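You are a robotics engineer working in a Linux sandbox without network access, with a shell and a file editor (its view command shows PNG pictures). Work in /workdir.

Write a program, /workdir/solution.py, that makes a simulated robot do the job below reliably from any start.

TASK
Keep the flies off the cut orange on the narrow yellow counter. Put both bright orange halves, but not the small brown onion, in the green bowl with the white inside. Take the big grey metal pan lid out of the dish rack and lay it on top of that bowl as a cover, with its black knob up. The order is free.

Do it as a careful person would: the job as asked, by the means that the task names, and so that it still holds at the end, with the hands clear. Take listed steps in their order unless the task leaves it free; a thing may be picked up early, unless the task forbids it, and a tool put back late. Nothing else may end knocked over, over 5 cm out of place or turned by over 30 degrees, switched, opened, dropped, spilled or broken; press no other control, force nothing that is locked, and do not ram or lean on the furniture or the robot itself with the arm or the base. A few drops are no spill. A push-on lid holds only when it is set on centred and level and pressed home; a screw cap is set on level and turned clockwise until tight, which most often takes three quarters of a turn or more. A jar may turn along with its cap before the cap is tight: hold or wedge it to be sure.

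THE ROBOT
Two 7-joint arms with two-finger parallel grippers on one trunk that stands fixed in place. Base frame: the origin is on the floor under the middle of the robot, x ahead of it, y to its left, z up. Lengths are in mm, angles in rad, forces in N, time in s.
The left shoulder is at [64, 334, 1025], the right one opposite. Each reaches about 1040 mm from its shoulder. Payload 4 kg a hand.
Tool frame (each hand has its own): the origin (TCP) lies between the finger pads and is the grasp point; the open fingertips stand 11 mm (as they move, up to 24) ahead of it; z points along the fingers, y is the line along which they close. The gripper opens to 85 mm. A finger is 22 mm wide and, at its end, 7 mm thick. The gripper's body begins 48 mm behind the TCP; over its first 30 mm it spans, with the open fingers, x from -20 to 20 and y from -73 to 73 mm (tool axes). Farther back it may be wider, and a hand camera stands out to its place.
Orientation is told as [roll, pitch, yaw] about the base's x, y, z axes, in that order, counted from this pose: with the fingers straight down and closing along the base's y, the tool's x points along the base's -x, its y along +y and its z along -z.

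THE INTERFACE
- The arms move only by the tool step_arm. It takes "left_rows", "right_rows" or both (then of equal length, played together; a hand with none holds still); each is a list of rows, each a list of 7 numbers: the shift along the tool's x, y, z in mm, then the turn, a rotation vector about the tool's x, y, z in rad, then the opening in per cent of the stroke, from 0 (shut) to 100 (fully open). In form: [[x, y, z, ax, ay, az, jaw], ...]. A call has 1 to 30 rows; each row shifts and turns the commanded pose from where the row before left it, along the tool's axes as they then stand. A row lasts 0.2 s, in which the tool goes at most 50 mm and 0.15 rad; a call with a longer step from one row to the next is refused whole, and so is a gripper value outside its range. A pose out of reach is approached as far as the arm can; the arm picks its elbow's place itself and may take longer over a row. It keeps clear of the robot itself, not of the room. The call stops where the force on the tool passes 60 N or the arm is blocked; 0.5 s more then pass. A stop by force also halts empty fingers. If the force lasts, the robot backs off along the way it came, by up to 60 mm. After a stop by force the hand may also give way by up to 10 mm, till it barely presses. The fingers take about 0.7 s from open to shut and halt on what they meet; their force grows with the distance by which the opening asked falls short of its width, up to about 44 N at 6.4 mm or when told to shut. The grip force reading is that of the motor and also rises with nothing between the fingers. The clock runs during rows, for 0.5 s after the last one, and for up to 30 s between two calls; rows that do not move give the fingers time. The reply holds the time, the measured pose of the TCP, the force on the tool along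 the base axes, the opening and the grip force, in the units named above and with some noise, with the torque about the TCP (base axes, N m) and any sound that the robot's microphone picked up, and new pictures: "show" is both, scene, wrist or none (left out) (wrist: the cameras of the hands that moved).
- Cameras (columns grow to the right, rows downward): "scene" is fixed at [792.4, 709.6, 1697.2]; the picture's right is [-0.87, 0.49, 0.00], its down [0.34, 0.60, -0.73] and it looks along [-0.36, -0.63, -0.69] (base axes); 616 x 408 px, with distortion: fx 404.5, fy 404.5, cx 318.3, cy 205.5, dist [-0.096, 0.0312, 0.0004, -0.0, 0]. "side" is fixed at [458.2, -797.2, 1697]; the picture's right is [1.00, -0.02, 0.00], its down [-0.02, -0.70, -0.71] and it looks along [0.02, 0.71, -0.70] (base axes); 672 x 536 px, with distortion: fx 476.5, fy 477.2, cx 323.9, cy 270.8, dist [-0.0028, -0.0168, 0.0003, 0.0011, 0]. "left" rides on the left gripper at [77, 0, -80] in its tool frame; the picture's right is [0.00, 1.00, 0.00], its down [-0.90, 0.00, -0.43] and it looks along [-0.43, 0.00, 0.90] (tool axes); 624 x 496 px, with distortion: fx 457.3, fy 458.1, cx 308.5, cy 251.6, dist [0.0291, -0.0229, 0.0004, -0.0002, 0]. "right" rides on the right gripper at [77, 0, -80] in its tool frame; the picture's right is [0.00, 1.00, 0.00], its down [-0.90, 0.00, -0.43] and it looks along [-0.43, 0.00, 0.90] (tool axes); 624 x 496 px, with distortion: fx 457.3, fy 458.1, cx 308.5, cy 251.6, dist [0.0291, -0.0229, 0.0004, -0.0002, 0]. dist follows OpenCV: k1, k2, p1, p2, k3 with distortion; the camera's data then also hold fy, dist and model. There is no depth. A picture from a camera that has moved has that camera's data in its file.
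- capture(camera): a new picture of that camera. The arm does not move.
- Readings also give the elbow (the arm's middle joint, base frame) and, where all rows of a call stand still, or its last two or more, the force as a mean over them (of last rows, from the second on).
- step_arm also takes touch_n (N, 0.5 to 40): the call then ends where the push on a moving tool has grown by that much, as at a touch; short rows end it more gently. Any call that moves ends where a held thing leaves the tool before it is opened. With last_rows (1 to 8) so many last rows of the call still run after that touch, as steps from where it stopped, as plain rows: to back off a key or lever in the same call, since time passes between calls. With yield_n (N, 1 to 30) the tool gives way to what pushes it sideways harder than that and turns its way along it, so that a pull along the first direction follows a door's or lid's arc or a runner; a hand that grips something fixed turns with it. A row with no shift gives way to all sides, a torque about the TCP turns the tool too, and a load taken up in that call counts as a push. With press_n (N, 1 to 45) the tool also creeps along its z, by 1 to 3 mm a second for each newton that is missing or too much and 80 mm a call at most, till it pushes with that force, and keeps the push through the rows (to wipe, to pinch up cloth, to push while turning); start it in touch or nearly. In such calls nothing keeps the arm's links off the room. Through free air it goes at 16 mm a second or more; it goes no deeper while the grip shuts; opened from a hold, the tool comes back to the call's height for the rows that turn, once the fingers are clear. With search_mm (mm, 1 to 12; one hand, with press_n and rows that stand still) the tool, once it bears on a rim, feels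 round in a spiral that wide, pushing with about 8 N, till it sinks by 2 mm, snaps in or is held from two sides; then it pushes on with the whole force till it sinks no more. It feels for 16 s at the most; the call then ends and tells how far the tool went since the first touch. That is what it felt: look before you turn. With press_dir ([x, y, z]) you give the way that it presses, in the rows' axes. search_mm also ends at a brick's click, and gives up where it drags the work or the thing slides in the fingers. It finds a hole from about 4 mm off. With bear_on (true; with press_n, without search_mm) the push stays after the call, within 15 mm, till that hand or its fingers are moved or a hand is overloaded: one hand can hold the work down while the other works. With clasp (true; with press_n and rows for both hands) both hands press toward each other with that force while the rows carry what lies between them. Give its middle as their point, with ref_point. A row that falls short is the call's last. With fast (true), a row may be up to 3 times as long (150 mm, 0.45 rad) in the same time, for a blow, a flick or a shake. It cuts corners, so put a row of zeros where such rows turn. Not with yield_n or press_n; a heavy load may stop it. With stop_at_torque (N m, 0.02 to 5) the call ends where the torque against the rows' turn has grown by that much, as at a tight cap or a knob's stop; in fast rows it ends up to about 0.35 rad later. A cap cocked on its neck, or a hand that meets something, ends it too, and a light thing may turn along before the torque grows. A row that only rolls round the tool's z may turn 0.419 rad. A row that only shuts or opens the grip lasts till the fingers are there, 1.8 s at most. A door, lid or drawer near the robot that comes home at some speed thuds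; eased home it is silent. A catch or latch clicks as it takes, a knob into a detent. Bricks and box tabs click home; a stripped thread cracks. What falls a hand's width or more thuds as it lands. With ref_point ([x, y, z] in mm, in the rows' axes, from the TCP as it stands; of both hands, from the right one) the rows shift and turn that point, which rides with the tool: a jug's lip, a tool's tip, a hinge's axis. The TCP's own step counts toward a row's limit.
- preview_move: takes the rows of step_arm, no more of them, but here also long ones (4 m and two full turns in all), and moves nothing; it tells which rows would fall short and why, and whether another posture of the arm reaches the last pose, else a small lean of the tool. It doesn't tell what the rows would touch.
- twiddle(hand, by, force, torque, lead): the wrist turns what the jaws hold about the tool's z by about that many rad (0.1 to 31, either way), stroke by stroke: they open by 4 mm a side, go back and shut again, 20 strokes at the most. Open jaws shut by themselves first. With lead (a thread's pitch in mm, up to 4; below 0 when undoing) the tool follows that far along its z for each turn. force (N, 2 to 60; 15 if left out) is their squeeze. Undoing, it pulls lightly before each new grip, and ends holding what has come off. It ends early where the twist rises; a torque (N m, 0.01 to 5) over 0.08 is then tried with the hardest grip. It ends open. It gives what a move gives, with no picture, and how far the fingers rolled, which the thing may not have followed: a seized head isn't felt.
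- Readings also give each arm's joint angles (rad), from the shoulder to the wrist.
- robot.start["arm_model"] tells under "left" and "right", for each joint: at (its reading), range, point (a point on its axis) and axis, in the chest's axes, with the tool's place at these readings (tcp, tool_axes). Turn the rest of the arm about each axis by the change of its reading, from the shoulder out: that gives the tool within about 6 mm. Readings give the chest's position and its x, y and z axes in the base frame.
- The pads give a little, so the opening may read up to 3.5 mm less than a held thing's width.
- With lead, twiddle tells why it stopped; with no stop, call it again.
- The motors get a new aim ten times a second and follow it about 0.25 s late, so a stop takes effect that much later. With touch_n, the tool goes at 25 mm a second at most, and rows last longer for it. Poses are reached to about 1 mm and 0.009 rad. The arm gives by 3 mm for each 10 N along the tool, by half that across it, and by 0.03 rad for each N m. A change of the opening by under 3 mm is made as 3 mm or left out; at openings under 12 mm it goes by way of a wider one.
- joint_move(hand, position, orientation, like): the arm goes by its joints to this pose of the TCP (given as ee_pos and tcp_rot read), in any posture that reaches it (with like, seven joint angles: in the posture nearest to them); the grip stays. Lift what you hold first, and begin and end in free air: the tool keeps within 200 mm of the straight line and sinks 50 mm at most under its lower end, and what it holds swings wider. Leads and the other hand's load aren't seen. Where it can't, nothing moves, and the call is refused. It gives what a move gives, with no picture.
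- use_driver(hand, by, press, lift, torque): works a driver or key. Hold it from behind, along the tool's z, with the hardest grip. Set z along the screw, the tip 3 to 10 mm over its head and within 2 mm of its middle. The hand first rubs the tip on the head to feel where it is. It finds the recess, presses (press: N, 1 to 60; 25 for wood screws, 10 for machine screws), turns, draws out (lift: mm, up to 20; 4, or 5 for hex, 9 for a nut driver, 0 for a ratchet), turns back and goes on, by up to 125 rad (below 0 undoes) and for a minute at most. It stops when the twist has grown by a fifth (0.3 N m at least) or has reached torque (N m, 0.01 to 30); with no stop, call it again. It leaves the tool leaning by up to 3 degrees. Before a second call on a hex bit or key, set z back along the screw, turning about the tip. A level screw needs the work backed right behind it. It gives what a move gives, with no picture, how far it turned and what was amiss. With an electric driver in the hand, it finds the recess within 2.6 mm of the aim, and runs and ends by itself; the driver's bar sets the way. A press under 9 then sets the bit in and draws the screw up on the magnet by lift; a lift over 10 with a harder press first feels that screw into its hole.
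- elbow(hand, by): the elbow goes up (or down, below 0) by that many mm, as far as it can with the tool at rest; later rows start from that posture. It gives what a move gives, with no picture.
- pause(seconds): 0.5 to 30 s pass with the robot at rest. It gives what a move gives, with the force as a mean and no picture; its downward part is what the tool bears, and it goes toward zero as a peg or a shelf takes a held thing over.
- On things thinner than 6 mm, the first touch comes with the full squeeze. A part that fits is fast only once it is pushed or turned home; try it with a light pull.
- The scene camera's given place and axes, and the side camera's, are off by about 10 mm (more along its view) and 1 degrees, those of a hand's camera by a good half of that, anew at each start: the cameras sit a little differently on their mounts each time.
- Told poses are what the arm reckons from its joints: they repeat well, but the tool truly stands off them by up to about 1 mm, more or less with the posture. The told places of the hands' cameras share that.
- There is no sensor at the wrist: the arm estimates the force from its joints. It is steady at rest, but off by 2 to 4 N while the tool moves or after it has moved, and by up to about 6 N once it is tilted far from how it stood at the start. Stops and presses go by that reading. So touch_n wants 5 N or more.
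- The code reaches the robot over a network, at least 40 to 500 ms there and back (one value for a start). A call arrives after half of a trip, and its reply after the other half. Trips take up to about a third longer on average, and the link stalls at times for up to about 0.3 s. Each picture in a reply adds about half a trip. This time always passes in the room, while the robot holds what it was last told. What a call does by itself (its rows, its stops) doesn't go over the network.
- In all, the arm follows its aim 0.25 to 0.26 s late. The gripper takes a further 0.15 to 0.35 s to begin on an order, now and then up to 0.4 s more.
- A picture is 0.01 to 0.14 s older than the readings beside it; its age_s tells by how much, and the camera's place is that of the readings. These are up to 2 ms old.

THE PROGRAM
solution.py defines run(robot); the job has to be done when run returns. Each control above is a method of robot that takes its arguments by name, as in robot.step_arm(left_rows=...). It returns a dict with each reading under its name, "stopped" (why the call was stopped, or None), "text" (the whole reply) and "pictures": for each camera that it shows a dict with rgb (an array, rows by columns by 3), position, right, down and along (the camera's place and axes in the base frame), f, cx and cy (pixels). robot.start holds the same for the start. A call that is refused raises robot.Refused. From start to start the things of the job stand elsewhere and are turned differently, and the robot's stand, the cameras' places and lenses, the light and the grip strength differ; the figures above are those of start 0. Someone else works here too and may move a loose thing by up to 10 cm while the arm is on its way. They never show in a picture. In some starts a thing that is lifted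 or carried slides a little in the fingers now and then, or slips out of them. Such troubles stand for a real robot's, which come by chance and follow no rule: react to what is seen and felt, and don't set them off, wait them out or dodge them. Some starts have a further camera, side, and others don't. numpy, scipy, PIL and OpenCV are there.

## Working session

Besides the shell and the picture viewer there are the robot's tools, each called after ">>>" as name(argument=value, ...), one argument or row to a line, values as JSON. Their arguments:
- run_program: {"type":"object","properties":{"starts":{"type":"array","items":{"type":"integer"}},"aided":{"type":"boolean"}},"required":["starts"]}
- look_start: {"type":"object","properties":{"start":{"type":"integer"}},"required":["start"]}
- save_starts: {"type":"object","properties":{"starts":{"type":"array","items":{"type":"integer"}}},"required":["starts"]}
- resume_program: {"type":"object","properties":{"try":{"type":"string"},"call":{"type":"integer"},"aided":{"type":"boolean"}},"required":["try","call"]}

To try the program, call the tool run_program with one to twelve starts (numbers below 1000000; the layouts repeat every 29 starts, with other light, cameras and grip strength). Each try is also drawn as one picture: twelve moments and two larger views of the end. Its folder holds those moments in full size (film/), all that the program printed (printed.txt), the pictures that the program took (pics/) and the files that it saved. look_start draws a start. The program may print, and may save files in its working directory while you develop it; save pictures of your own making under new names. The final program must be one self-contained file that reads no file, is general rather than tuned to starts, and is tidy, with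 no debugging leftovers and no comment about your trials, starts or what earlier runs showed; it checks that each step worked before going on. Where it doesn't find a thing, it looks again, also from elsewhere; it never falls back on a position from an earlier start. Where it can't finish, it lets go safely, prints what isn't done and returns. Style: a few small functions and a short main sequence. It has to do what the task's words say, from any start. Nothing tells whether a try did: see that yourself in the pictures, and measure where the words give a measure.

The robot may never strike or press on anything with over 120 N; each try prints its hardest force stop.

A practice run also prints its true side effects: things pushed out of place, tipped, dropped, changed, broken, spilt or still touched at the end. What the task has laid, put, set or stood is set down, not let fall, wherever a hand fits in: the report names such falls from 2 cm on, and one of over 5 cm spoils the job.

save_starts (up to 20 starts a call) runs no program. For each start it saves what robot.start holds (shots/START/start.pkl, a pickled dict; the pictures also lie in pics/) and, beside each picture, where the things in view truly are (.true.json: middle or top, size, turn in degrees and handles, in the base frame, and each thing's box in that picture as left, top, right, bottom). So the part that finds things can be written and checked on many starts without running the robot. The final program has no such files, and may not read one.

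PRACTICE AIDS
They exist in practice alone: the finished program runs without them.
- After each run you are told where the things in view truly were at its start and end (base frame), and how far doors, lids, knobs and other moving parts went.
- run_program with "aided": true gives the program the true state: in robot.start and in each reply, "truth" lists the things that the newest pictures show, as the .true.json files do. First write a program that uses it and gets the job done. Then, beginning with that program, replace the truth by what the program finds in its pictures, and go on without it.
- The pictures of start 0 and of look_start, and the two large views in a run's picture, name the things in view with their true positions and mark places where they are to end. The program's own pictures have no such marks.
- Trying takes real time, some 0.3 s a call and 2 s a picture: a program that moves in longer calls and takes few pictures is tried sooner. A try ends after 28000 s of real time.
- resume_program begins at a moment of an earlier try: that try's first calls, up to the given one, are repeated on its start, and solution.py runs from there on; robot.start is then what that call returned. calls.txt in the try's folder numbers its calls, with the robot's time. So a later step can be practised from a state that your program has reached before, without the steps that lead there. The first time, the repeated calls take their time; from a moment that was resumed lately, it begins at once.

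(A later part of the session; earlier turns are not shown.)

```bash
cd /workdir && cat mk.sh && ./mk.sh && wc -l solution.py && cat src/a_head.py src/b_vision.py
```

```text
#!/bin/bash
cd /workdir
if [ "$1" = final ]; then cat src/a_head.py src/b_vision.py src/c_motion.py src/d_task.py | grep -v 'if DEBUG' > solution.py
else cat src/a_head.py src/b_vision.py src/c_motion.py src/d_task.py src/z_debug.py $1 > solution.py; fi
python3 -m py_compile solution.py && wc -l solution.py
976 solution.py
976 solution.py
"""Turn both orange halves cut side up, nest them in the green bowl and cover it with the pan lid.

Two halves lying on their cut faces stand higher than the bowl's rim, so each is turned over first.
Lengths are in mm, angles in degrees, places in the base frame.
"""
from collections import namedtuple

import cv2
import numpy as np
from scipy.ndimage import gaussian_filter, map_coordinates, maximum_filter
from scipy.optimize import least_squares
from scipy.spatial.transform import Rotation

COUNTER = 895.0
RIM = COUNTER + 61.0
BOWL_R, BOWL_WHITE_R = 75.0, 71.5
HALF_R, FLESH_R = 37.0, 33.0
ONION_R, ONION_HEIGHT = 28.0, 52.0
LID_R, KNOB_FACE_R, KNOB_HEIGHT = 125.0, 12.0, 40.0
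OPEN = 85.0
AHEAD, LEFT, UP = np.eye(3)
SHOULDER = {"left": np.array([64.0, 334.0, 1025.0]), "right": np.array([64.0, -334.0, 1025.0])}

# With pitch 0 the fingers point down and the camera is behind them, as seen along the yaw.
# A pitch below 0 swings the fingers along the yaw, one above 0 against it.
Pose = namedtuple("Pose", "pos pitch yaw")
# A half's centre is that of its cut face, and its axis points from there to the top of its dome.
Fruit = namedtuple("Fruit", "kind centre axis seen")
# front and back are the x of the counter's edges, and peel is the orange's hue in the pictures.
Scene = namedtuple("Scene", "bowl fruit front back peel")


class Trouble(Exception):
    """A step did not work."""


def turned(pitch, yaw, roll=0.0):
    return Rotation.from_euler("xyz", [roll, pitch, yaw], degrees=True).as_matrix() @ np.diag([-1.0, 1.0, -1.0])


def heading(degrees):
    return np.array([np.cos(np.radians(degrees)), np.sin(np.radians(degrees)), 0.0])


def bearing(vector):
    return float(np.degrees(np.arctan2(vector[1], vector[0])))


def unit(vectors):
    return vectors / np.linalg.norm(vectors, axis=-1, keepdims=True)


def at_height(point, z):
    return np.array([point[0], point[1], z])


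def apart(p, q):
    return float(np.hypot(p[0] - q[0], p[1] - q[1]))


def tilt(half):
    """0 when it lies on its cut face, 180 when that face is up."""
    return float(np.degrees(np.arccos(np.clip(half.axis[2], -1, 1))))


def extent(ways, axis, radius, dome=True):
    """How far a half ball, or only its flat face, reaches from its centre along these directions."""
    lean = ways @ axis
    return radius * np.sqrt(1.000001 - (np.minimum(lean, 0) if dome else lean) ** 2)


def tip_ahead(width):
    """How far the fingertips stand ahead of the TCP at this opening."""
    return np.sqrt(57.15 ** 2 - (width / 2 - 4.9) ** 2) - 32


def shifted(pose, by):
    return pose._replace(pos=pose.pos + by)


def raised(pose, z):
    return pose._replace(pos=at_height(pose.pos, z))


def backed(pose, by):
    """The pose drawn back along the fingers."""
    return shifted(pose, -by * turned(pose.pitch, pose.yaw)[:, 2])
# ---------------------------------------------------------------- seeing

class View:
    """A hand camera's picture. mount is the camera's true shift (tool axes) and roll."""

    def __init__(self, picture, tcp, tool, width, mount=np.zeros(4)):
        self.picture, self.tcp, self.tool, self.width = picture, tcp, tool, width
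        self.rgb = picture["rgb"].astype(np.float32)
        self.origin = np.array(picture["position"], float) + tool @ mount[:3]
        self.axes = (np.column_stack([picture[name] for name in ("right", "down", "along")])
                     @ Rotation.from_rotvec([0, 0, mount[3]]).as_matrix())
        self.focal = np.array([picture["f"], picture.get("fy", picture["f"])], float)
        self.middle = np.array([picture["cx"], picture["cy"]], float)
        self.dist = np.array(picture.get("dist", np.zeros(5)), float)
        self.free = self.unhidden()

    def mounted(self, mount):
        return View(self.picture, self.tcp, self.tool, self.width, mount)

    def project(self, points):
        local = (points - self.origin) @ self.axes
        flat = local[..., :2] / np.maximum(local[..., 2:], 1.0)
        r2 = np.minimum((flat ** 2).sum(-1, keepdims=True), 1.2)
        k1, k2, p1, p2, k3 = self.dist
        skew = np.array([p2, p1])
        bent = flat * (1 + k1 * r2 + k2 * r2 ** 2 + k3 * r2 ** 3 + 2 * np.clip(flat, -1, 1) @ skew[:, None]) + r2 * skew
        return bent * self.focal + self.middle

    def rays(self, pixels):
        flat = ((np.reshape(pixels, (-1, 1, 2)) - self.middle) / self.focal).astype(float)
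        flat = cv2.undistortPoints(flat, np.eye(3), self.dist)[:, 0]
        return unit(np.column_stack([flat, np.ones(len(flat))]) @ self.axes.T)

    def on_level(self, pixels, z):
        rays = self.rays(pixels)
        return self.origin + rays * (z - self.origin[2]) / np.minimum(rays[:, 2:], -1e-3)

    def unhidden(self):
        """The pixels that the fingers leave free."""
        free = np.zeros(self.rgb.shape[:2], np.uint8)
        free[3:-3, 3:-3] = 1
        inner, tip = self.width / 2 - 1.5, tip_ahead(self.width) + 1.5
        corners = np.array([(x, inner + y, z) for x, y, z in (
            (12.5, 0, tip), (-12.5, 0, tip), (12.5, 10, tip), (15, 22, tip - 18), (20, 36, -48), (-20, -8, -48))])
        for side in (-1, 1):
            pixels = self.project(self.tcp + corners * [1, side, 1] @ self.tool.T)
            cv2.fillConvexPoly(free, cv2.convexHull(np.round(pixels).astype(np.int32)), 0)
        return free

    def sample(self, points):
        """The colours at a grid of points, and which of them are in sight."""
        pixels = self.project(points).astype(np.float32)
        return (cv2.remap(self.rgb, pixels, None, cv2.INTER_LINEAR),
                cv2.erode(cv2.remap(self.free, pixels, None, cv2.INTER_NEAREST), np.ones((7, 7), np.uint8)))

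    def from_above(self, z):
        """The level z as a map of 1 mm cells, rows along x: colours, what is in sight, its first corner."""
        corner = np.array([350.0, round(self.tcp[1]) - 400.0, z])
        x, y = np.mgrid[0:500, 0:800]
        return *self.sample(corner + np.dstack([x, y, 0 * x])), corner


def finger_edges(view):
    """Pixels on the outline of the open fingers, and the outward normals there."""
    points, ways = [], []
    for side in (-1, 1):
        for start, end, count in (((11, 5, 7.3), (11, 0.5, 7.3), 10), ((7, -0.8, 8.1), (-5, -0.8, 8.1), 10),
                                  ((-8.8, -0.8, 3), (-8.8, -0.8, -14), 12), ((11, 6.9, 0), (11, 6.9, 5), 4)):
            line = (np.linspace(start, end, count) + [0, view.width / 2, 0]) * [1, side, 1]
            points += list(view.tcp + line @ view.tool.T)
            ways += [view.tool @ unit(line[0] - line[-1]) * side] * count
    pixels = view.project(np.array(points))
    along = unit(view.project(np.array(points) + 0.1 * np.array(ways)) - pixels)
    return pixels, along[:, ::-1] * [1, -1]


def find_mount(views):
    """How the camera truly sits on the hand, from where the open fingers show in its pictures."""
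    grey = gaussian_filter(np.max([view.rgb.mean(2) for view in views], 0), 1.0)

    def contrast(pixels, normals, image):
        outside, inside = (map_coordinates(image, np.moveaxis(pixels + k * normals, -1, 0)[::-1], order=1, mode="nearest")
                           for k in (0.5, -0.5))
        return outside - inside

    def misfit(mount):
        return ((finger_edges(views[0].mounted(mount))[0] - found) * normals).sum(1) * sharp

    found, normals = finger_edges(views[0])
    shifts = np.mgrid[-70:71, -70:71].reshape(2, -1).T
    fingers = np.split(np.arange(len(found)), 2)
    fits = [np.clip(contrast(found[finger] + shifts[:, None], 4 * normals[finger], np.log(grey + 20)), -0.4, 0.4)
            .sum(1).reshape(141, 141) for finger in fingers]
    for finger, fit, other in zip(fingers, fits, fits[::-1]):
        found[finger] += shifts[(fit + maximum_filter(other.max(0), 25)).argmax()]
    sharp = 1
    mount = least_squares(misfit, np.zeros(4)).x
    for reach in (5, 3):
        pixels, normals = finger_edges(views[0].mounted(mount))
        steps = np.arange(-reach, reach + 0.1, 0.25)[:, None]
        strength = contrast(pixels[:, None] + normals[:, None] * steps, normals[:, None], grey)
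        found, sharp = pixels + normals * steps[strength.argmax(1)], strength.max(1) > 4
        mount = least_squares(misfit, mount, loss="cauchy", f_scale=0.7).x
    return mount


def find_counter(views):
    """The x of the yellow top's front edge and of the dark rail at its back."""
    maps = [view.from_above(COUNTER) for view in views]
    colours, seen = (np.hstack([one[k] for one in maps]) for k in (0, 1))
    yellow = [np.median((row[:, 1] - row[:, 2])[ok > 0]) if ok.sum() > 100 else 0 for row, ok in zip(colours, seen)]
    bare = np.flatnonzero(np.pad(yellow < 0.5 * np.percentile(yellow, 80), 1, constant_values=True))
    return maps[0][2][0] + bare[np.diff(bare).argmax():][:2]


def ring_votes(slope, radius, blur):
    """For each cell, how well the slopes on a circle around it point outward."""
    reach = int(radius + 3 * blur)
    cells = np.dstack(np.mgrid[-reach:reach + 1, -reach:reach + 1]).astype(np.float32)
    away = np.linalg.norm(cells, axis=2)
    ring = np.exp(-((away - radius) / blur) ** 2)
    ring /= ring.sum() * np.maximum(away, 1)
    return sum(cv2.filter2D(slope[..., k], -1, ring * cells[..., k], borderType=cv2.BORDER_CONSTANT) for k in (0, 1))


def fit_rim(view):
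    """The circle where a white inside meets a green rim: the share of it that shows, and its middle."""
    colours, seen, corner = view.from_above(RIM)
    red, green, blue = cv2.GaussianBlur(colours, (0, 0), 0.8).transpose(2, 0, 1) + 15
    greenish = cv2.dilate(np.clip(np.log(green / np.maximum(red, blue)) / 0.12, 0, 1), np.ones((5, 5), np.uint8))
    slope = -np.dstack(np.gradient(np.log(red)))
    slope *= (greenish * seen / np.maximum(np.linalg.norm(slope, axis=2), 0.08))[..., None]
    middle = np.array(np.unravel_index(ring_votes(slope, BOWL_WHITE_R, 2).argmax(), seen.shape), float)
    spokes = np.array([heading(angle)[:2] for angle in range(0, 360, 3)])
    radii = BOWL_WHITE_R + np.arange(-5, 5.1, 0.25)
    cells = (middle + spokes[:, None] * radii[:, None]).transpose(2, 0, 1)
    drop = -np.gradient(map_coordinates(red, cells, order=1, mode="nearest"), axis=1)
    on_rim = sum(map_coordinates(slope[..., k], cells, order=1) * spokes[:, k:k + 1] for k in (0, 1)).max(1) > 0.7
    if not on_rim.any():
        return 0.0, None
    rim = (middle + spokes * radii[drop.argmax(1), None])[on_rim]
    fit = least_squares(lambda c: np.linalg.norm(rim - c, axis=1) - BOWL_WHITE_R, middle, loss="cauchy")
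    return (np.abs(fit.fun) < 2).sum() / len(spokes), corner + np.append(fit.x, 0)


def find_bowl(views):
    """The middle of the bowl's rim, or None."""
    share, middle = max(map(fit_rim, views), key=lambda rim: rim[0])
    return middle if share > 0.25 else None


def find_knob(views, near, axis, reach):
    """The knob whose black face, square to this axis, the views agree on; None if there is none.

    It is sought within reach of near: across the robot, square to that, and along the axis.
    Only sharp edges count in full, since the lid shows a blurred mirror image of its knob.
    """
    def votes(points):
        agreed = 1
        for view in views:
            colours, seen = view.sample(points)
            light = cv2.GaussianBlur(colours.max(2), (0, 0), 0.6)
            slope = np.dstack(np.gradient(np.log(light + 12)))
            slope *= (seen / np.maximum(np.linalg.norm(slope, axis=2), 0.25))[..., None]
            dark = np.clip(1.6 - cv2.blur(light, (15, 15)) / 70, 0, 1)
            agreed = agreed * np.maximum(ring_votes(slope, KNOB_FACE_R, 1.6) * dark, 0.1)
        return agreed ** (1 / len(views))

    for (across, upward, deep), step in ((reach, 4), ((5, 5, 6), 1)):
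        a, b = np.mgrid[-across - 22:across + 23, -upward - 22:upward + 23]
        plane = near + a[..., None] * LEFT + b[..., None] * np.cross(axis, LEFT)
        planes = [plane + depth * axis for depth in range(-deep, deep + 1, step)]
        scores = np.array([votes(points) for points in planes])
        k, i, j = np.unravel_index(scores.argmax(), scores.shape)
        near = planes[k][i, j]
    print('      knob', np.round(near - 3.5 * axis, 1), scores.max().round(2)) if DEBUG else 0
    return near - 3.5 * axis if scores.max() > 0.38 else None


def shades(view):
    """Brightness, paleness and hue, in linear light, where white glints leave the hue unchanged."""
    red, green, blue = cv2.GaussianBlur((view.rgb / 255) ** 2.2, (0, 0), 0.8).transpose(2, 0, 1)
    return red, blue / (np.maximum(red, green) + 1e-4), (green - blue) / np.maximum(red - blue, 1e-3)


def find_peel(views):
    """The hue of orange peel in these pictures, or None if they show too little of it."""
    bright, pale, hue = np.hstack([shades(view) for view in views])
    peel = hue[(bright > 0.1) & (pale < 0.05) & (hue > 0.15) & (hue < 0.36)]
    return np.percentile(peel, 35) if len(peel) > 2000 else None


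def filled(mask, least):
    mask = cv2.morphologyEx(mask.astype(np.uint8), cv2.MORPH_OPEN, np.ones((3, 3), np.uint8))
    outlines = cv2.findContours(mask, cv2.RETR_EXTERNAL, cv2.CHAIN_APPROX_NONE)[0]
    return cv2.drawContours(0 * mask, [o for o in outlines if cv2.contourArea(o) > least], -1, 1, -1)


def tangents(view, mask, where):
    """The rays along a mask's outline, and the outward normals of the planes that touch it there."""
    down, right = np.gradient(cv2.GaussianBlur(mask.astype(np.float32), (0, 0), 2.5))
    border = mask - cv2.erode(mask, cv2.getStructuringElement(cv2.MORPH_CROSS, (3, 3)))
    v, u = np.nonzero(border * where * (np.hypot(down, right) > 0.08))
    if not len(u):
        return np.zeros((0, 3)), np.zeros((0, 3))
    outward = -unit(np.column_stack([right[v, u], down[v, u]]))
    pixels = np.column_stack([u, v]) + 0.5 * outward
    rays = view.rays(pixels)
    return rays, unit(np.cross(view.rays(pixels + outward[:, ::-1] * [-1, 1]), rays))


def find_wall(view, scene):
    """The middle of the bowl's rim, or None, told by its round green wall, which shows from low down."""
    bright, pale, hue = shades(view)
    normals = tangents(view, filled((hue > 3.4 * scene.peel) & (pale < 0.36) & (bright > 0.002), 600), view.free)[1]
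    normals = normals[(normals[:, 2] < -0.2) & (normals[:, 2] > -0.8)]
    middles = scene.bowl + np.mgrid[-130:131:2, -130:131:2, 0:1].reshape(3, -1).T
    gaps = (middles + 3 * UP - view.origin) @ normals.T + BOWL_R - 2
    votes = np.exp(-(gaps / 3) ** 2).sum(1)
    print('      wall', np.round(middles[votes.argmax()]), votes.max().round(), len(normals)) if DEBUG else 0
    return middles[votes.argmax()] if votes.max() > 35 else None


def fit_fruit(view, pixel, peel, flesh, brown, in_bowl):
    """The onion or the posed half that best explains the outlines around this pixel, or None."""
    start = view.on_level(pixel, COUNTER + 25)[0]
    sight = start - view.origin
    scale = view.focal[0] / np.linalg.norm(sight)

    def near(rays, normals, outward):
        aside = np.linalg.norm(np.cross(rays, sight), axis=1)
        return normals[(aside < 1.6 * HALF_R) & (normals @ sight < -outward * aside)]

    def pose(kind, x):
        if kind == "tilted":
            return at_height(x, COUNTER + x[4]), Rotation.from_rotvec([x[2], x[3], 0]).apply(-UP)
        return at_height(x, COUNTER + (ONION_HEIGHT / 2 if kind == "onion" else 1)), UP

    def misfit(x, kind):
        centre, axis = pose(kind, x)
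        gaps = [outer @ (centre - view.origin) + (ONION_R if kind == "onion" else extent(outer, axis, HALF_R))]
        if kind != "tilted":
            return np.concatenate(gaps + [np.full(len(inner), 4.0)])
        gaps.append(inner @ (centre - view.origin) + extent(inner, axis, FLESH_R, dome=False))
        gaps.append(np.full(8, (x[4] - 49) / 12) if in_bowl else np.full(50, x[4] - extent(-UP, axis, HALF_R) - 1))
        return np.concatenate(gaps)

    def cost(fit, kind):
        doubt = 0.6 * ((kind == "onion") != brown)
        if kind == "tilted":
            axis = pose(kind, fit.x)[1]
            facing = axis @ unit(sight)
            possible = (facing > -0.3 if len(inner) > 50 * scale else facing < 0.35) and (fit.x[4] < 90 if in_bowl else axis[2] < 0.2)
            doubt += 0.12 + 0.1 * min(1 + axis[2], 0.3) if possible else np.inf
        return fit.cost + doubt * len(outer)

    outer, inner = near(*peel, 0.5), near(*flesh, 0.1)
    if len(outer) < 60 * scale:
        return None
    leans = [(0, 0)] + [heading(angle)[:2] * lean for angle in range(0, 360, 90) for lean in (0.5, 1.3)]
    guesses = [("onion", start[:2]), ("dome up", start[:2])] + [("tilted", [*start[:2], *lean, 40]) for lean in leans]
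    fits = [(least_squares(misfit, x, args=(kind,), loss="cauchy", f_scale=0.8, max_nfev=40), kind) for kind, x in guesses]
    print('      fruit', np.round(start), brown, len(outer), len(inner), [(k[0], round(cost(f, k) / len(outer), 2)) for f, k in fits[:2]], round(min(cost(f, k) for f, k in fits[2:]) / len(outer), 2)) if DEBUG > 1 else 0
    fit, kind = min(fits, key=lambda pair: cost(*pair))
    if (np.abs(fit.fun[:len(outer)]) < 2.5).sum() < 55 * scale:
        return None
    centre, axis = pose(kind, fit.x)
    ring = view.project(centre) + [heading(angle)[:2] * scale * (HALF_R + 4) for angle in range(0, 360, 10)]
    seen = map_coordinates(view.free, ring.T[::-1], order=0).mean() - 0.2 * unit(sight)[2]
    return Fruit("onion" if kind == "onion" else "half", centre, axis, seen)


def fruit_in(view, scene):
    """The onion and the orange halves on the counter or in the bowl, as far as this view shows them."""
    bright, pale, hue = shades(view)
    hue = hue / scene.peel  # about 1.3 on the onion, 1.7 on the flesh and 2.4 on the counter
    skin = (hue > 0.5) & (hue < 1.47) & (pale < 0.3) & (bright > 0.015)
    fleshy = (hue >= 1.47) & (hue < 2.05) & (pale < 0.3) & (bright > 0.1)
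    body = filled(skin | (filled(fleshy & (pale < 0.07), 100) > 0), 300)
    cut = filled(fleshy * body, 100)
    peel = tangents(view, body, view.free)
    flesh = tangents(view, cut, view.free * cv2.dilate(np.uint8(skin & (hue < 1.33)), np.ones((7, 7), np.uint8)))
    depth = cv2.distanceTransform(body, cv2.DIST_L2, 5)
    while depth.max() > 10:
        v, u = map(int, np.unravel_index(depth.argmax(), depth.shape))
        core = hue[cv2.circle(0 * body, (u, v), int(0.8 * depth[v, u]), 1, -1) > 0]
        cv2.circle(depth, (u, v), int(1.6 * depth[v, u]), 0, -1)
        spot = view.on_level((u, v), COUNTER + 30)[0]
        if scene.front - 10 < spot[0] < scene.back + 10:
            brown = np.mean((core > 1.14) & (core < 1.47)) > 0.6
            yield fit_fruit(view, (u, v), peel, flesh, brown, apart(spot, scene.bowl) < BOWL_R)


def find_fruit(views, scene):
    """All fruit in these views; of two sightings of the same thing the fuller one is kept."""
    kept = []
    for fruit in sorted((f for view in views for f in fruit_in(view, scene) if f), key=lambda f: -f.seen):
        if all(apart(fruit.centre, other.centre) > 32 for other in kept):
            kept.append(fruit)
    return kept
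```

```bash
cd /workdir && cat src/c_motion.py src/z_debug.py
```

```text
# ---------------------------------------------------------------- moving

# The open hand as balls: x, y, z in the tool's axes, and the radius.
HAND = np.array([(x, side * y, z, r) for side in (-1, 1) for x, y, z, r in (
    (-6, 46, 6, 6), (6, 46, 6, 6), (0, 50, -8, 11), (0, 55, -24, 14), (0, 58, -48, 18), (0, 25, -68, 24),
    (58, 28, -135, 22))] + [(80, 0, -88, 17), (-47, 0, -85, 16), (-47, 0, -110, 16)]
    + [(0, 0, z, 42) for z in range(-110, -320, -40)], float)


class Arm:
    """One arm. lane is the x at which it has room to turn its hand around."""

    def __init__(self, robot, hand):
        self.robot, self.hand = robot, hand
        self.side = 1 if hand == "left" else -1
        self.jaws, self.lane = OPEN, 500.0
        self.mount = self.peel = self.taken_at = None
        self.read(robot.start)

    def read(self, reply):
        roll, pitch, yaw = np.degrees(reply[self.hand + "_tcp_rot"])
        self.pose = Pose(np.array(reply[self.hand + "_ee_pos"], float), pitch, yaw)
        self.tool = turned(pitch, yaw, roll)
        self.width, self.squeeze = reply[self.hand + "_width"], reply[self.hand + "_grip_force"]
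        return reply

    def holds(self):
        return self.squeeze > 3 and self.width > self.jaws + 1

    def twist(self, pose):
        """The yaw counted from the middle of the wrist's range, whose ends lie at plus and minus 180."""
        return (pose.yaw - bearing(pose.pos - SHOULDER[self.hand])) % 360 - 180

    def swing(self, start, goal):
        """The change of yaw from start to goal that stays within the wrist's range."""
        shoulder, plain = SHOULDER[self.hand], (goal.yaw - start.yaw + 180) % 360 - 180
        if abs(plain) < 5:
            return plain
        return self.twist(goal) - self.twist(start) + bearing(goal.pos - shoulder) - bearing(start.pos - shoulder)

    def route(self, goal, start=None):
        """The poses on the way to goal: a wide turn is made in the lane, with the fingers pointing down."""
        start = start or self.pose
        if abs(self.swing(start, goal)) < 60:
            return [goal]
        middle = (start.pos + goal.pos) / 2
        middle[0] = min(middle[0], self.lane)
        ends = [Pose(middle, 0, end.yaw + bearing(middle - SHOULDER[self.hand]) - bearing(end.pos - SHOULDER[self.hand]))
                for end in (start, goal)]
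        return ends + [goal]

    def steps(self, poses, step, turn):
        """The way through these poses, cut into steps of at most this length and turn."""
        for start, goal in zip(poses, poses[1:]):
            shift, angles = goal.pos - start.pos, np.array([goal.pitch - start.pitch, self.swing(start, goal)])
            count = int(max(np.linalg.norm(shift) / step, np.linalg.norm(angles) / turn)) + 1
            for share in np.arange(1, count + 1) / count:
                yield Pose(start.pos + shift * share, *([start.pitch, start.yaw] + angles * share))

    def rows(self, poses, step, turn):
        rows, pos, tool = [], self.pose.pos, self.tool
        for pose in self.steps([self.pose, *poses], step, turn):
            new = turned(pose.pitch, pose.yaw)
            turning = Rotation.from_matrix(tool.T @ new).as_rotvec()
            rows.append([*(tool.T @ (pose.pos - pos)).tolist(), *turning.tolist(), self.jaws / OPEN * 100])
            pos, tool = pose.pos, new
        return rows

    def play(self, rows, **options):
        for first in range(0, len(rows), 30):
            reply = self.read(self.robot.step_arm(**{self.hand + "_rows": rows[first:first + 30]}, **options))
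            if reply["stopped"]:
                return reply["stopped"]
        return None

    def reaches(self, poses):
        reply = self.robot.preview_move(**{self.hand + "_rows": self.rows(poses, 300, 35)})
        return not reply.get(self.hand + " hand would fall short")

    def move(self, *poses, step=35):
        stopped = self.play(self.rows(poses, step, 7.5))
        goal = poses[-1]
        askew = Rotation.from_matrix(self.tool.T @ turned(goal.pitch, goal.yaw)).magnitude()
        if stopped or np.linalg.norm(self.pose.pos - goal.pos) > 8 or askew > 0.1:
            raise Trouble(stopped or f"the {self.hand} hand fell short")

    def travel(self, goal, step=35):
        self.move(*self.route(goal), step=step)

    def feel_to(self, goal, force=8):
        """Moves slowly till it is there or touches something; tells how far it stayed short."""
        self.play(self.rows([goal], 5, 2), touch_n=force)
        return float(np.linalg.norm(self.pose.pos - goal.pos))

    def set_jaws(self, width):
        self.jaws = width
        self.play([[0, 0, 0, 0, 0, 0, width / OPEN * 100]] * 3)

    def home(self):
        """Goes to a posture in the middle of the joints' ranges."""
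        try:
            self.read(self.robot.joint_move(hand=self.hand, position=[400.0, self.side * 334.0, 1200.0],
                                            orientation=[0.0, 0.0, -0.6], like=[0, 0.1, 0, 1.3, 0, 1.8, 2.55 * -self.side]))
        except self.robot.Refused as refusal:
            print("Going on from here:", refusal)

    def look(self):
        picture = self.robot.capture(camera=self.hand)["pictures"][self.hand]
        return View(picture, self.pose.pos, self.tool, self.width, np.zeros(4) if self.mount is None else self.mount)

    def look_from(self, poses):
        """Pictures from those of the poses that are in reach. The first lot also settles the camera's mount."""
        views = []
        for pose in poses:
            if self.reaches(self.route(pose)):
                self.travel(pose, step=45)
                views.append(self.look())
        if not views:
            raise Trouble("no place to look from is in reach")
        if self.mount is None:
            self.mount = find_mount(views)
        return [view.mounted(self.mount) for view in views]


def obstacles(scene, but=None):
    """The things on the counter as upright cylinders: the middle of the top, and the radius."""
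    things = [(scene.bowl, BOWL_R)]
    for fruit in scene.fruit:
        if fruit is not but:
            things.append((fruit.centre + UP * extent(UP, fruit.axis, HALF_R), HALF_R))
    return things


def clearance(pose, things, wall, shape=HAND):
    """The least gap between the hand and these things or the wall behind the counter."""
    balls = pose.pos + shape[:, :3] @ turned(pose.pitch, pose.yaw).T
    gaps = np.where(balls[:, 2] > COUNTER + 20, wall + 20, wall) - balls[:, 0]
    for top, radius in things:
        aside = np.linalg.norm(balls[:, :2] - top[:2], axis=1) - radius
        gaps = np.minimum(gaps, np.hypot(np.maximum(aside, 0), np.maximum(balls[:, 2] - top[2], 0)))
    return (gaps - shape[:, 3]).min()


def best_pose(arm, options, things, wall, above):
    """Of these pairs of cost and pose, a cheap one that leaves room and is reached by way of above(pose)."""
    def worth(cost, pose):
        outward = abs(arm.twist(pose)) if pose.pitch < 0 else 180 - abs(arm.twist(pose))
        awkward = max(abs(arm.twist(pose)) - 155, 0) + (max(abs(outward - 115) - 25, 0) if abs(pose.pitch) > 15 else 0)
        room = min(clearance(backed(pose, by), things, wall) for by in (0, 30, 60))
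        return min(room, 20) + 5 * min(room, 0) - cost - awkward - abs(arm.swing(arm.pose, pose)) / 40

    options = [(cost, pose) for cost, pose in options if abs(arm.twist(pose)) < 168]
    for _, pose in sorted(options, key=lambda option: -worth(*option))[:30]:
        if clearance(pose, things, wall) > -6 and arm.reaches(arm.route(above(pose)) + [pose]):
            return pose
    raise Trouble("no pose with room for the hand is in reach")


def let_go(arm, width):
    """Opens the fingers and slides them off what they held."""
    arm.taken_at = None
    arm.set_jaws(width)
    arm.play(arm.rows([shifted(backed(arm.pose, 35), 10 * UP)], 8, 5))
    arm.jaws = OPEN


def draw_back(arm):
    """Takes the empty hand up and toward the robot, with its fingers down."""
    clear = raised(backed(arm.pose, 20), max(arm.pose.pos[2] + 30, RIM + 50))
    upright = Pose(np.array([min(clear.pos[0] - 20, arm.lane), clear.pos[1], clear.pos[2] + 20]), 0, clear.yaw)
    arm.play(arm.rows([clear, upright], 25, 7.5))


def recover(arm, lift):
    """Sets down what the hand still holds where it was taken, coming from lift above that, and goes home."""
    if arm.taken_at and arm.holds():
        above = shifted(arm.taken_at, lift)
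        try:
            arm.move(raised(arm.pose, max(arm.pose.pos[2], above.pos[2])), step=20)
            arm.travel(above, step=20)
            arm.feel_to(arm.taken_at)
        except Trouble as trouble:
            print("Setting it down here:", trouble)
            arm.feel_to(raised(arm.pose, COUNTER + 30))
    let_go(arm, OPEN)
    draw_back(arm)
    arm.home()


# ---- practice logging
import pickle, sys, traceback
DEBUG = 1
_log = open('log.txt', 'w')
def print(*a):
    _log.write(' '.join(map(str, a)) + '\n'); _log.flush()
_S = dict(n=0, truth={}, last='', t=0)
def _truth(reply):
    T = [t for t in reply.get('truth', []) or [] if t['name'] in ('orange half', 'enamel bowl', 'pan lid', 'onion')]
    s = ' | '.join(f"{t['name'][:4]} {[int(v) for v in t['centre']]} t{t['tilt']}" for t in sorted(T, key=lambda t: (t['name'], -t['centre'][1])))
    if s and s != _S['last']:
        print('     T', s); _S['last'] = s
def _caller():
    return next((f.name for f in reversed(traceback.extract_stack()[:-2]) if f.name not in ('look_from', '<listcomp>', '_look', 'look', 'look_again', 'check')), '')
_read0 = Arm.read
def _read(self, reply):
    _S['reply'] = reply; _S['t'] = reply.get('clock', 0)
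    return _read0(self, reply)
Arm.read = _read
_play0 = Arm.play
def _play(self, rows, **o):
    st = _play0(self, rows, **o); r = _S['reply']; h = self.hand
    print(f" {h[0]} {len(rows):2d}{'t' if o else ' '} {np.round(self.pose.pos).astype(int).tolist()} p{self.pose.pitch:.0f} y{self.pose.yaw:.0f} w{self.width}/{self.jaws:.0f} g{self.squeeze} F{np.round(r[h+'_wrist_force']).astype(int).tolist()} q{np.round(r[h+'_joint angles'],1).tolist()} t{r['clock']:.0f}".replace(', ', ','), (st or '')[:90])
    _truth(r)
    return st
Arm.play = _play
_reach0 = Arm.reaches
def _reach(self, poses):
    ok = _reach0(self, poses)
    if not ok: print('   unreachable', np.round(poses[-1].pos), round(poses[-1].pitch), round(poses[-1].yaw))
    return ok
Arm.reaches = _reach
def _look(self):
    r = self.robot.capture(camera=self.hand); _S['n'] += 1
    m = np.zeros(4) if self.mount is None else self.mount
    name = f"p{_S['n']:02d}_{_caller()}{'_left' if self.hand == 'left' else ''}"
    pickle.dump(dict(pictures=r['pictures'], truth=r.get('truth', []), width=self.width, tcp=self.pose.pos, rot=self.tool, mount=m), open(name + '.pkl', 'wb'))
    print('   look', name); _truth(r)
    return View(r['pictures'][self.hand], self.pose.pos, self.tool, self.width, m)
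Arm.look = _look
def _wrap(name, fmt):
    f = globals()[name]
    def g(*a, **k):
        out = f(*a, **k); print('  ', name, fmt(out, *a)); return out
    globals()[name] = g
def _fr(f): return f"{f.kind[0]} {np.round(f.centre + (18.5 * f.axis if f.kind == 'half' else 0)).astype(int).tolist()} t{tilt(f):.0f} s{f.seen:.2f}"
_wrap('find_fruit', lambda out, *a: ' | '.join(map(_fr, out)))
_wrap('find_bowl', lambda out, *a: None if out is None else np.round(out[:2], 1))
_wrap('find_counter', lambda out, *a: out)
_wrap('find_mount', lambda out, *a: np.round(out, 3))
_wrap('best_pose', lambda p, arm, opts, things, wall, above: f"{np.round(p.pos)} p{p.pitch:.0f} y{p.yaw:.0f} clear {clearance(p, things, wall):.0f}")
for _n in ('turn_over', 'put_in_bowl', 'recover', 'take_lid', 'lower_lid', 'watch', 'hold_aside'):
    def _mk(n, f):
        def g(*a, **k):
            print('==', n, _S['t']); return f(*a, **k)
        return g
    globals()[_n] = _mk(_n, globals()[_n])
_run0 = run
def run(robot):
    try:
        _run0(robot)
    except Exception:
        print(traceback.format_exc())
    print('END', _S['t'])
```

```bash
cd /workdir && cat src/d_task.py; cat sm.sh lf.sh; ./lf.sh 019_start26 lower_lid 1 20
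```

```text
# ---------------------------------------------------------------- the orange

SURVEY = [Pose(np.array([505.0, -130.0, 1170.0]), 0, 0), Pose(np.array([510.0, -370.0, 1170.0]), 0, -28),
          Pose(np.array([490.0, -600.0, 1160.0]), -4, -55)]
WIDER_SURVEY = [Pose(np.array([450.0, 0.0, 1150.0]), 0, 15), Pose(np.array([520.0, -250.0, 1130.0]), 0, -15),
                Pose(np.array([520.0, -490.0, 1130.0]), 0, -45), Pose(np.array([490.0, -720.0, 1130.0]), -15, -70)]
HOLD = 67.0
TIPS_IN = 14.0
MOST_PITCH = 65.0


def halves(scene, in_bowl):
    found = [fruit for fruit in scene.fruit
             if fruit.kind == "half" and fruit.seen > 0.8 and (apart(fruit.centre, scene.bowl) < BOWL_R) == in_bowl]
    return sorted(found, key=lambda half: apart(half.centre, scene.bowl))


def survey(arm):
    """Looks along the counter, and again from elsewhere if the bowl or a half is missing."""
    views, scene = [], None
    for poses in (SURVEY, WIDER_SURVEY):
        views += arm.look_from(poses[::-1] if arm.pose.pos[1] < poses[1].pos[1] else poses)
        bowl, arm.peel = find_bowl(views), arm.peel or find_peel(views)
        if bowl is not None and arm.peel:
            scene = Scene(bowl, [], *find_counter(views), arm.peel)
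            scene = scene._replace(fruit=find_fruit(views, scene))
            arm.lane = (scene.front + scene.back) / 2
            if sum(fruit.kind == "half" and fruit.seen > 0.9 for fruit in scene.fruit) == 2:
                break
    if scene is None:
        raise Trouble("the bowl or the orange was not found")
    return scene


def grip_at(half, pitch, yaw):
    """The pose that takes a half across the width of its cut face."""
    tool = turned(pitch, yaw)
    if tilt(half) < 60:
        return Pose(half.centre - 2 * heading(yaw) - tool @ [11 if pitch else 0, 0, tip_ahead(HOLD)], pitch, yaw)
    return Pose(half.centre + tool[:, 2] * (TIPS_IN - tip_ahead(HOLD)), pitch, yaw)


def look_again(arm, half, scene):
    """How far a close look puts the half from where it was seen. A slanting look tells only the sideways part."""
    again = min(find_fruit([arm.look()], scene), key=lambda fruit: apart(fruit.centre, half.centre), default=None)
    if again is None or apart(again.centre, half.centre) > 24:
        raise Trouble("the half is no longer where it was seen")
    moved = at_height(again.centre - half.centre, 0)
    if again.kind != "half" or abs(tilt(again) - tilt(half)) > 20:
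        return 0 * moved
    return moved if arm.pose.pitch > -15 else arm.tool[:, 1] * (moved @ arm.tool[:, 1])


def take(arm, half, grips, scene):
    """Closes the fingers on a half, in the best of these grips. Returns its centre in the tool's axes."""
    def above(pose):
        return shifted(backed(pose, 60), 50 * UP)

    things = obstacles(scene, but=half)[apart(half.centre, scene.bowl) < BOWL_R:]
    grip = best_pose(arm, [(cost, grip_at(half, pitch, yaw)) for cost, pitch, yaw in grips], things, scene.back, above)
    arm.move(*arm.route(above(grip)), backed(grip, 60))
    moved = look_again(arm, half, scene)
    if arm.feel_to(shifted(grip, moved)) > 10:
        raise Trouble("the fingers met something on the way to the half")
    for width in (64, 61, 58):
        arm.set_jaws(width)
        if arm.squeeze > 12 or arm.squeeze < 2:
            break
    if not arm.holds():
        raise Trouble("the fingers closed on nothing")
    arm.taken_at = arm.pose
    return arm.tool.T @ (half.centre + moved - arm.pose.pos)


def carry(arm, held, goal, things):
    """Brings the held half to goal, or over it, as low as leaves room for it and the hand all the way."""
    shape = np.vstack([HAND, [*held, HALF_R]])
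    for z in max(arm.taken_at.pos[2] + 20, goal.pos[2]) + np.arange(0, 101, 10):
        start = raised(arm.pose, z)
        way = [start, *arm.route(raised(goal, z), start)]
        if all(clearance(pose, things, np.inf, shape) > 12 for pose in arm.steps(way, 15, 10)):
            break
    arm.move(*way, step=20)
    if not arm.holds():
        raise Trouble("the half slipped out")


def turning_grips(half, scene):
    """Triples of cost, pitch and yaw from which the hand can swing a half toward cut side up."""
    in_bowl = apart(half.centre, scene.bowl) < BOWL_R
    if 25 < tilt(half) < 155:
        return [(abs(off) - pitch / 5, pitch, bearing(half.axis) + off)
                for pitch in ((0,) if in_bowl else (0, -30)) for off in (0, -10, 10, -20, 20)]
    if in_bowl:
        return [(abs((half.centre - scene.bowl) @ heading(yaw + 90)) * 2, 0, yaw) for yaw in range(0, 360, 10)]
    return [(pitch / 2, pitch, yaw) for pitch in ((-42, -35) if tilt(half) < 90 else (-25,)) for yaw in range(0, 360, 10)]


def turn_over(arm, half, scene):
    """Swings a half toward cut side up and lets go of it on a free spot, where it rolls onto its dome."""
    held = take(arm, half, turning_grips(half, scene), scene)
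    pitch = min(MOST_PITCH, arm.pose.pitch + 180 - tilt(half))
    things, options = obstacles(scene, but=half), []
    for y in half.centre[1] + np.arange(-400, 401, 25):
        rest = np.array([arm.lane + 5, y, COUNTER + HALF_R + 2])
        crossed = sum((top[1] - y) * (top[1] - half.centre[1]) < 0 for top, _ in things)
        far = max(apart(rest, SHOULDER[arm.hand]) - 590, 0) + max(y - max(scene.bowl[1], -150), 0) * 5
        for yaw in range(0, 360, 15):
            face = rest - heading(yaw) * (30 if tilt(half) < 90 else 0)
            room = min(apart(spot, top) - radius - HALF_R for top, radius in things for spot in (rest, face))
            options.append((apart(rest, half.centre) / 30 + max(35 - room, 0) * 2 + far / 5 + 5 * crossed,
                            Pose(face - turned(pitch, yaw) @ held, pitch, yaw)))
    goal = best_pose(arm, options, things, scene.back, lambda pose: shifted(pose, 30 * UP))
    carry(arm, held, shifted(goal, 18 * UP), things)
    arm.feel_to(goal)
    let_go(arm, OPEN)
    draw_back(arm)


def places_in_bowl(scene):
    """Triples of cost, yaw and the cut face's place as from the rim's middle, for the next half."""
    for first in halves(scene, in_bowl=True):
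        way = bearing(scene.bowl - first.centre)
        return [(cost, way + turn, 31 * heading(way) + (COUNTER + 57 - RIM) * UP)
                for cost, turn in ((0, 0), (2, 180), (8, -15), (8, 15))]
    reach = scene.bowl - SHOULDER["right"]
    return [(max(np.linalg.norm(reach) + 31 * abs(unit(reach) @ heading(yaw)) - 640, 0), yaw,
             25 * heading(yaw) + (COUNTER + 46 - RIM) * UP) for yaw in range(0, 360, 10)]


def put_in_bowl(arm, half, scene):
    """Sets a half in cut side up: the first to one side, the second opposite, over the first one's edge."""
    def above(pose):
        return raised(pose, RIM + 55)

    def best_place(bowl, held):
        options = [(cost, Pose(bowl + place - turned(0, yaw) @ held, 0, yaw)) for cost, yaw, place in places_in_bowl(scene)]
        return best_pose(arm, options, [], scene.back, above)

    bowl = scene.bowl
    planned = best_place(bowl, np.zeros(3)).yaw
    held = take(arm, half, [(abs(turn) / 10, 0, planned + turn) for turn in range(-180, 180, 10)], scene)
    for _ in range(4):
        goal = best_place(bowl, held)
        carry(arm, held, above(goal), [])
        seen = find_bowl([arm.look()])
        if seen is None:
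            seen = find_bowl(arm.look_from([shifted(arm.pose, 90 * UP - 60 * AHEAD)]))
        if seen is None:
            break
        if apart(seen, bowl) < 10:
            goal = shifted(goal, (seen - bowl) / 2)
            arm.move(above(goal), shifted(goal, 30 * UP), step=15)
            arm.feel_to(goal)
            let_go(arm, 77)
            return draw_back(arm)
        bowl = seen
    raise Trouble("the bowl is no longer where it was seen")


def fill_bowl(arm, redo=False):
    """Works till both halves lie low in the bowl, and returns the scene then. With redo it empties the bowl first."""
    for _ in range(24):
        try:
            scene = survey(arm)
            inside, outside = halves(scene, in_bowl=True), halves(scene, in_bowl=False)
            top = max(inside, key=lambda half: half.centre[2], default=None)
            redo = top is not None and (redo or top.centre[2] > RIM + 8 or (len(inside) == 1 and tilt(top) < 120))
            if redo:
                turn_over(arm, top, scene)
            elif len(inside) >= 2:
                return scene
            elif not outside:
                raise Trouble("a half was not found")
            elif tilt(outside[0]) > 155 and apart(outside[0].centre, SHOULDER[arm.hand]) < 660:
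                put_in_bowl(arm, outside[0], scene)
            else:
                turn_over(arm, outside[0], scene)
        except Trouble as trouble:
            print("Trying again:", trouble)
            recover(arm, 95 * UP)
    raise Trouble("the halves are not both in the bowl")


# ---------------------------------------------------------------- the lid

RACK_AXIS = np.array([-np.cos(np.radians(15)), 0.0, -np.sin(np.radians(15))])
RACK_VIEWS = [Pose(np.array([450.0, y, 1100.0]), -40, -8) for y in (385.0, 440.0, 495.0)]
LID_LIFT = np.array([-40.0, 0.0, 150.0])
# This deep in the hand, the fingertips bear on the lid and keep it from swinging about the knob.
KNOB_IN_HAND = np.array([3.5, 0.0, 6.0])
# The knob rests on the rack's top wire, so the fingers reach in over that wire and push the lid off it.
OVER_WIRE = np.array([7.5, 0.0, -2.0])


def knob_pose(knob, pitch, yaw):
    return Pose(knob - turned(pitch, yaw) @ KNOB_IN_HAND, pitch, yaw)


def level_pose(knob):
    """The left hand's pose on the knob of a lid that lies level."""
    return knob_pose(knob, 62, bearing(knob - SHOULDER["left"]) + 205)


def knob_in_rack(arm):
    """The knob of the lid standing in the rack, or None."""
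    arm.home()
    views = arm.look_from(RACK_VIEWS)
    knob = find_knob(views, np.array([610.0, 430.0, 1030.0]), RACK_AXIS, (200, 70, 80))
    if knob is None:
        views = arm.look_from([shifted(pose, [40, 0, -20]) for pose in RACK_VIEWS])
        knob = find_knob(views, np.array([630.0, 430.0, 1030.0]), RACK_AXIS, (250, 90, 100))
    if knob is None:
        return None
    views = arm.look_from([Pose(knob + [-70, y, 30], -40, -5) for y in (45, -30)])
    return find_knob(views, knob, RACK_AXIS, (20, 20, 24))


def level_knob(arm, near, reach):
    """The knob of a lid that lies about level, within reach of this place; or None."""
    pose = raised(backed(level_pose(near), 20 + reach), RIM + 80 + reach)
    views = arm.look_from([shifted(pose, side * turned(pose.pitch, pose.yaw)[:, 1]) for side in (-35, 35)])
    return find_knob(views, near, UP, (reach, reach, 48)) if len(views) == 2 else None


def take_lid(arm, left_at):
    """Takes the lid by its knob, from where it left the hand or else from the rack, and lifts it."""
    knob = None if left_at is None else level_knob(arm, at_height(left_at, RIM + 15), 110)
    if knob is not None:
        grip = level_pose(knob)
    elif (knob := knob_in_rack(arm)) is not None:
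        grip, arm.lane = knob_pose(knob + OVER_WIRE, -40, 0), knob[0] - 70
    else:
        raise Trouble("the lid's knob was not found")
    arm.jaws = 50
    arm.move(*arm.route(backed(grip, 80)), backed(grip, 45), step=20)
    if arm.feel_to(grip) > 8:
        raise Trouble("the fingers met something on the way to the knob")
    arm.set_jaws(0)
    if not 24 < arm.width < 31:
        raise Trouble("the fingers missed the knob")
    arm.taken_at = grip
    arm.move(shifted(grip, LID_LIFT / 8), step=5)
    arm.move(shifted(grip, LID_LIFT), step=20)


def hold_aside(arm):
    """Holds the lid level and to the left, out of the other hand's way."""
    arm.move(raised(arm.pose, max(arm.pose.pos[2], RIM + 150)), step=15)
    arm.travel(level_pose(np.array([arm.lane + 15, 300.0, RIM + 205])), step=25)


def watch(arm, scene):
    """Takes the right hand to where its camera sees the bowl from low down."""
    for way in (60, 50, 70, 40, 80, 30, 90):
        pose = Pose(scene.bowl - 210 * heading(way) + 35 * UP, -50, way)
        poses = arm.route(shifted(pose, 60 * UP)) + [pose]
        if arm.reaches(poses):
            return arm.move(*poses)
    raise Trouble("no place to watch the bowl from is in reach")


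def lower_lid(left, right, scene):
    """Lowers the lid onto the bowl while the right hand's camera watches. Tells how far above the rim it rests."""
    def over(height):
        return level_pose(np.array([min(scene.bowl[0], scene.back + 33 - LID_R), scene.bowl[1], RIM + KNOB_HEIGHT + height]))

    def check():
        seen = find_wall(right.look(), scene)
        if seen is None or apart(seen, scene.bowl) > 20:
            raise Trouble("the bowl is no longer where it was seen")

    left.travel(over(100), step=25)
    check()
    left.move(over(35), step=15)
    check()
    left.feel_to(over(-10), 10)
    if left.pose.pos[2] > over(4).pos[2]:
        left.feel_to(over(-10), 10)
    check()
    print('   rest height', (left.pose.pos - over(0).pos).round(1)) if DEBUG else 0
    return left.pose.pos[2] - over(0).pos[2]


def lid_lies_well(left, right, scene):
    knob, bowl = level_knob(left, scene.bowl + KNOB_HEIGHT * UP, 40), find_wall(right.look(), scene)
    return knob is not None and bowl is not None and apart(knob, bowl) < 28 and abs(knob[2] - RIM - KNOB_HEIGHT) < 10


def cover(left, right, scene):
    """Works till the lid lies level on the filled bowl."""
    left_at, too_high = None, False
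    for attempt in range(5):
        try:
            if not attempt:
                watch(right, scene)
            if not (left.taken_at and left.holds()):
                take_lid(left, left_at)
            left_at = left.pose.pos
            hold_aside(left)
            if attempt:
                scene, too_high = fill_bowl(right, too_high), False
                watch(right, scene)
            too_high = lower_lid(left, right, scene) > 13
            if too_high:
                raise Trouble("the lid rests on the orange")
            left_at = left.pose.pos
            let_go(left, 52)
            if not lid_lies_well(left, right, scene):
                raise Trouble("the lid does not lie well")
            return
        except Trouble as trouble:
            print("Trying again:", trouble)
            if not (left.taken_at and left.holds()):
                left_at = left.pose.pos if left.taken_at else left_at
                let_go(left, OPEN)
    if left.taken_at:
        hold_aside(left)
    raise Trouble("the lid is not on the bowl")


def run(robot):
    left, right = Arm(robot, "left"), Arm(robot, "right")
    try:
        left.home()
        right.home()
        cover(left, right, fill_bowl(right))
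        print("Done: both halves are in the bowl, under the lid.")
    except (Trouble, robot.Refused) as trouble:
        print("Not done:", trouble)
    recover(left, LID_LIFT)
    recover(right, 95 * UP)
#!/bin/bash
# sm.sh runprefix : one summary per try
for d in runs/$1_start*; do
echo "${d#runs/} $(grep END $d/log.txt) turn$(grep -c '== turn_over' $d/log.txt) put$(grep -c '== put_in' $d/log.txt) lid$(grep -c '== lower_lid' $d/log.txt) $(grep -E '^(Done|Not done|<run_path|[A-Za-z]*Error)' $d/log.txt | cut -c1-60)"
grep -E "^(Trying again|Setting it|Going on)" $d/log.txt | sed -E 's/Trying again: //; s/stopped in row [0-9]+ \((left|right) hand\): //' | cut -c1-60 | uniq -c | sed -E 's/^ +/    /'
grep "  T " $d/log.txt | grep -E "enam.*pan" | tail -1 | sed -E 's/onio \[[^]]*\] t[0-9]+ \| //; s/, /,/g; s/(oran|enam|pan) +//g; s/^ +/    /'
done
#!/bin/bash
# lf.sh run marker nth count : log from the nth marker on
awk -v m="== $2" -v k=$3 'index($0,m)==1{c++} c>=k' runs/$1/log.txt | grep -v -E "look p|find_mount|find_counter|p-?[04] y(0|-0|-28|-55) w85|p-40 y-[58] w85" | sed -E 's/onio \[[^]]*\] t0 \| //; s/, /,/g; s/stopped in row/row/; s/\((right|left) hand\): //; s/ q\[[^]]*\]//; s/(oran|enam|pan) +//g; s/^ +T /  T /' | cut -c1-${5:-118} | head -$4
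== lower_lid 78.0
 l 27  [571,-350,1096] p62 y152 w27.7/0 g34.7 F[1,1,-4] t85 
  T [583,-356,925] t0 | [551,-536,914] t0 | [534,-731,914] t0 | [576,-353,1078] t2
      wall [ 580. -359.  956.] 105.0 115
 l  5  [573,-350,1030] p62 y151 w27.7/0 g35.0 F[0,-1,-2] t86 
  T [583,-356,925] t0 | [551,-536,914] t0 | [534,-731,914] t0 | [578,-352,1012] t3
      wall [ 580. -359.  956.] 109.0 123
 l  9t [573,-350,997] p63 y151 w27.7/0 g34.6 F[-1,2,8] t89 
  T [583,-356,926] t1 | [551,-536,914] t0 | [534,-731,914] t0 | [579,-352,979] t1
      wall [ 584. -353.  956.] 78.0 89
   rest height [-0.1 -0.3  0.9]
 l  3  [573,-350,996] p63 y151 w52.6/52 g0.0 F[1,1,0] t91 
  T [583,-356,925] t0 | [551,-536,914] t0 | [534,-731,914] t0 | [578,-353,978] t0
 l  6  [548,-335,1012] p62 y152 w52.6/52 g0.0 F[2,1,0] t94 
  T [583,-356,925] t0 | [551,-536,914] t0 | [534,-731,914] t0 | [574,-350,978] t0
 l  2  [542,-294,1076] p62 y152 w85.3/85 g0.1 F[1,1,0] t95 
 l  2  [510,-355,1075] p62 y151 w85.3/85 g0.0 F[1,1,0] t96 
      knob [ 574.6 -350.8  995.5] 0.46
      wall [ 584. -355.  956.] 69.0 82
Done
```

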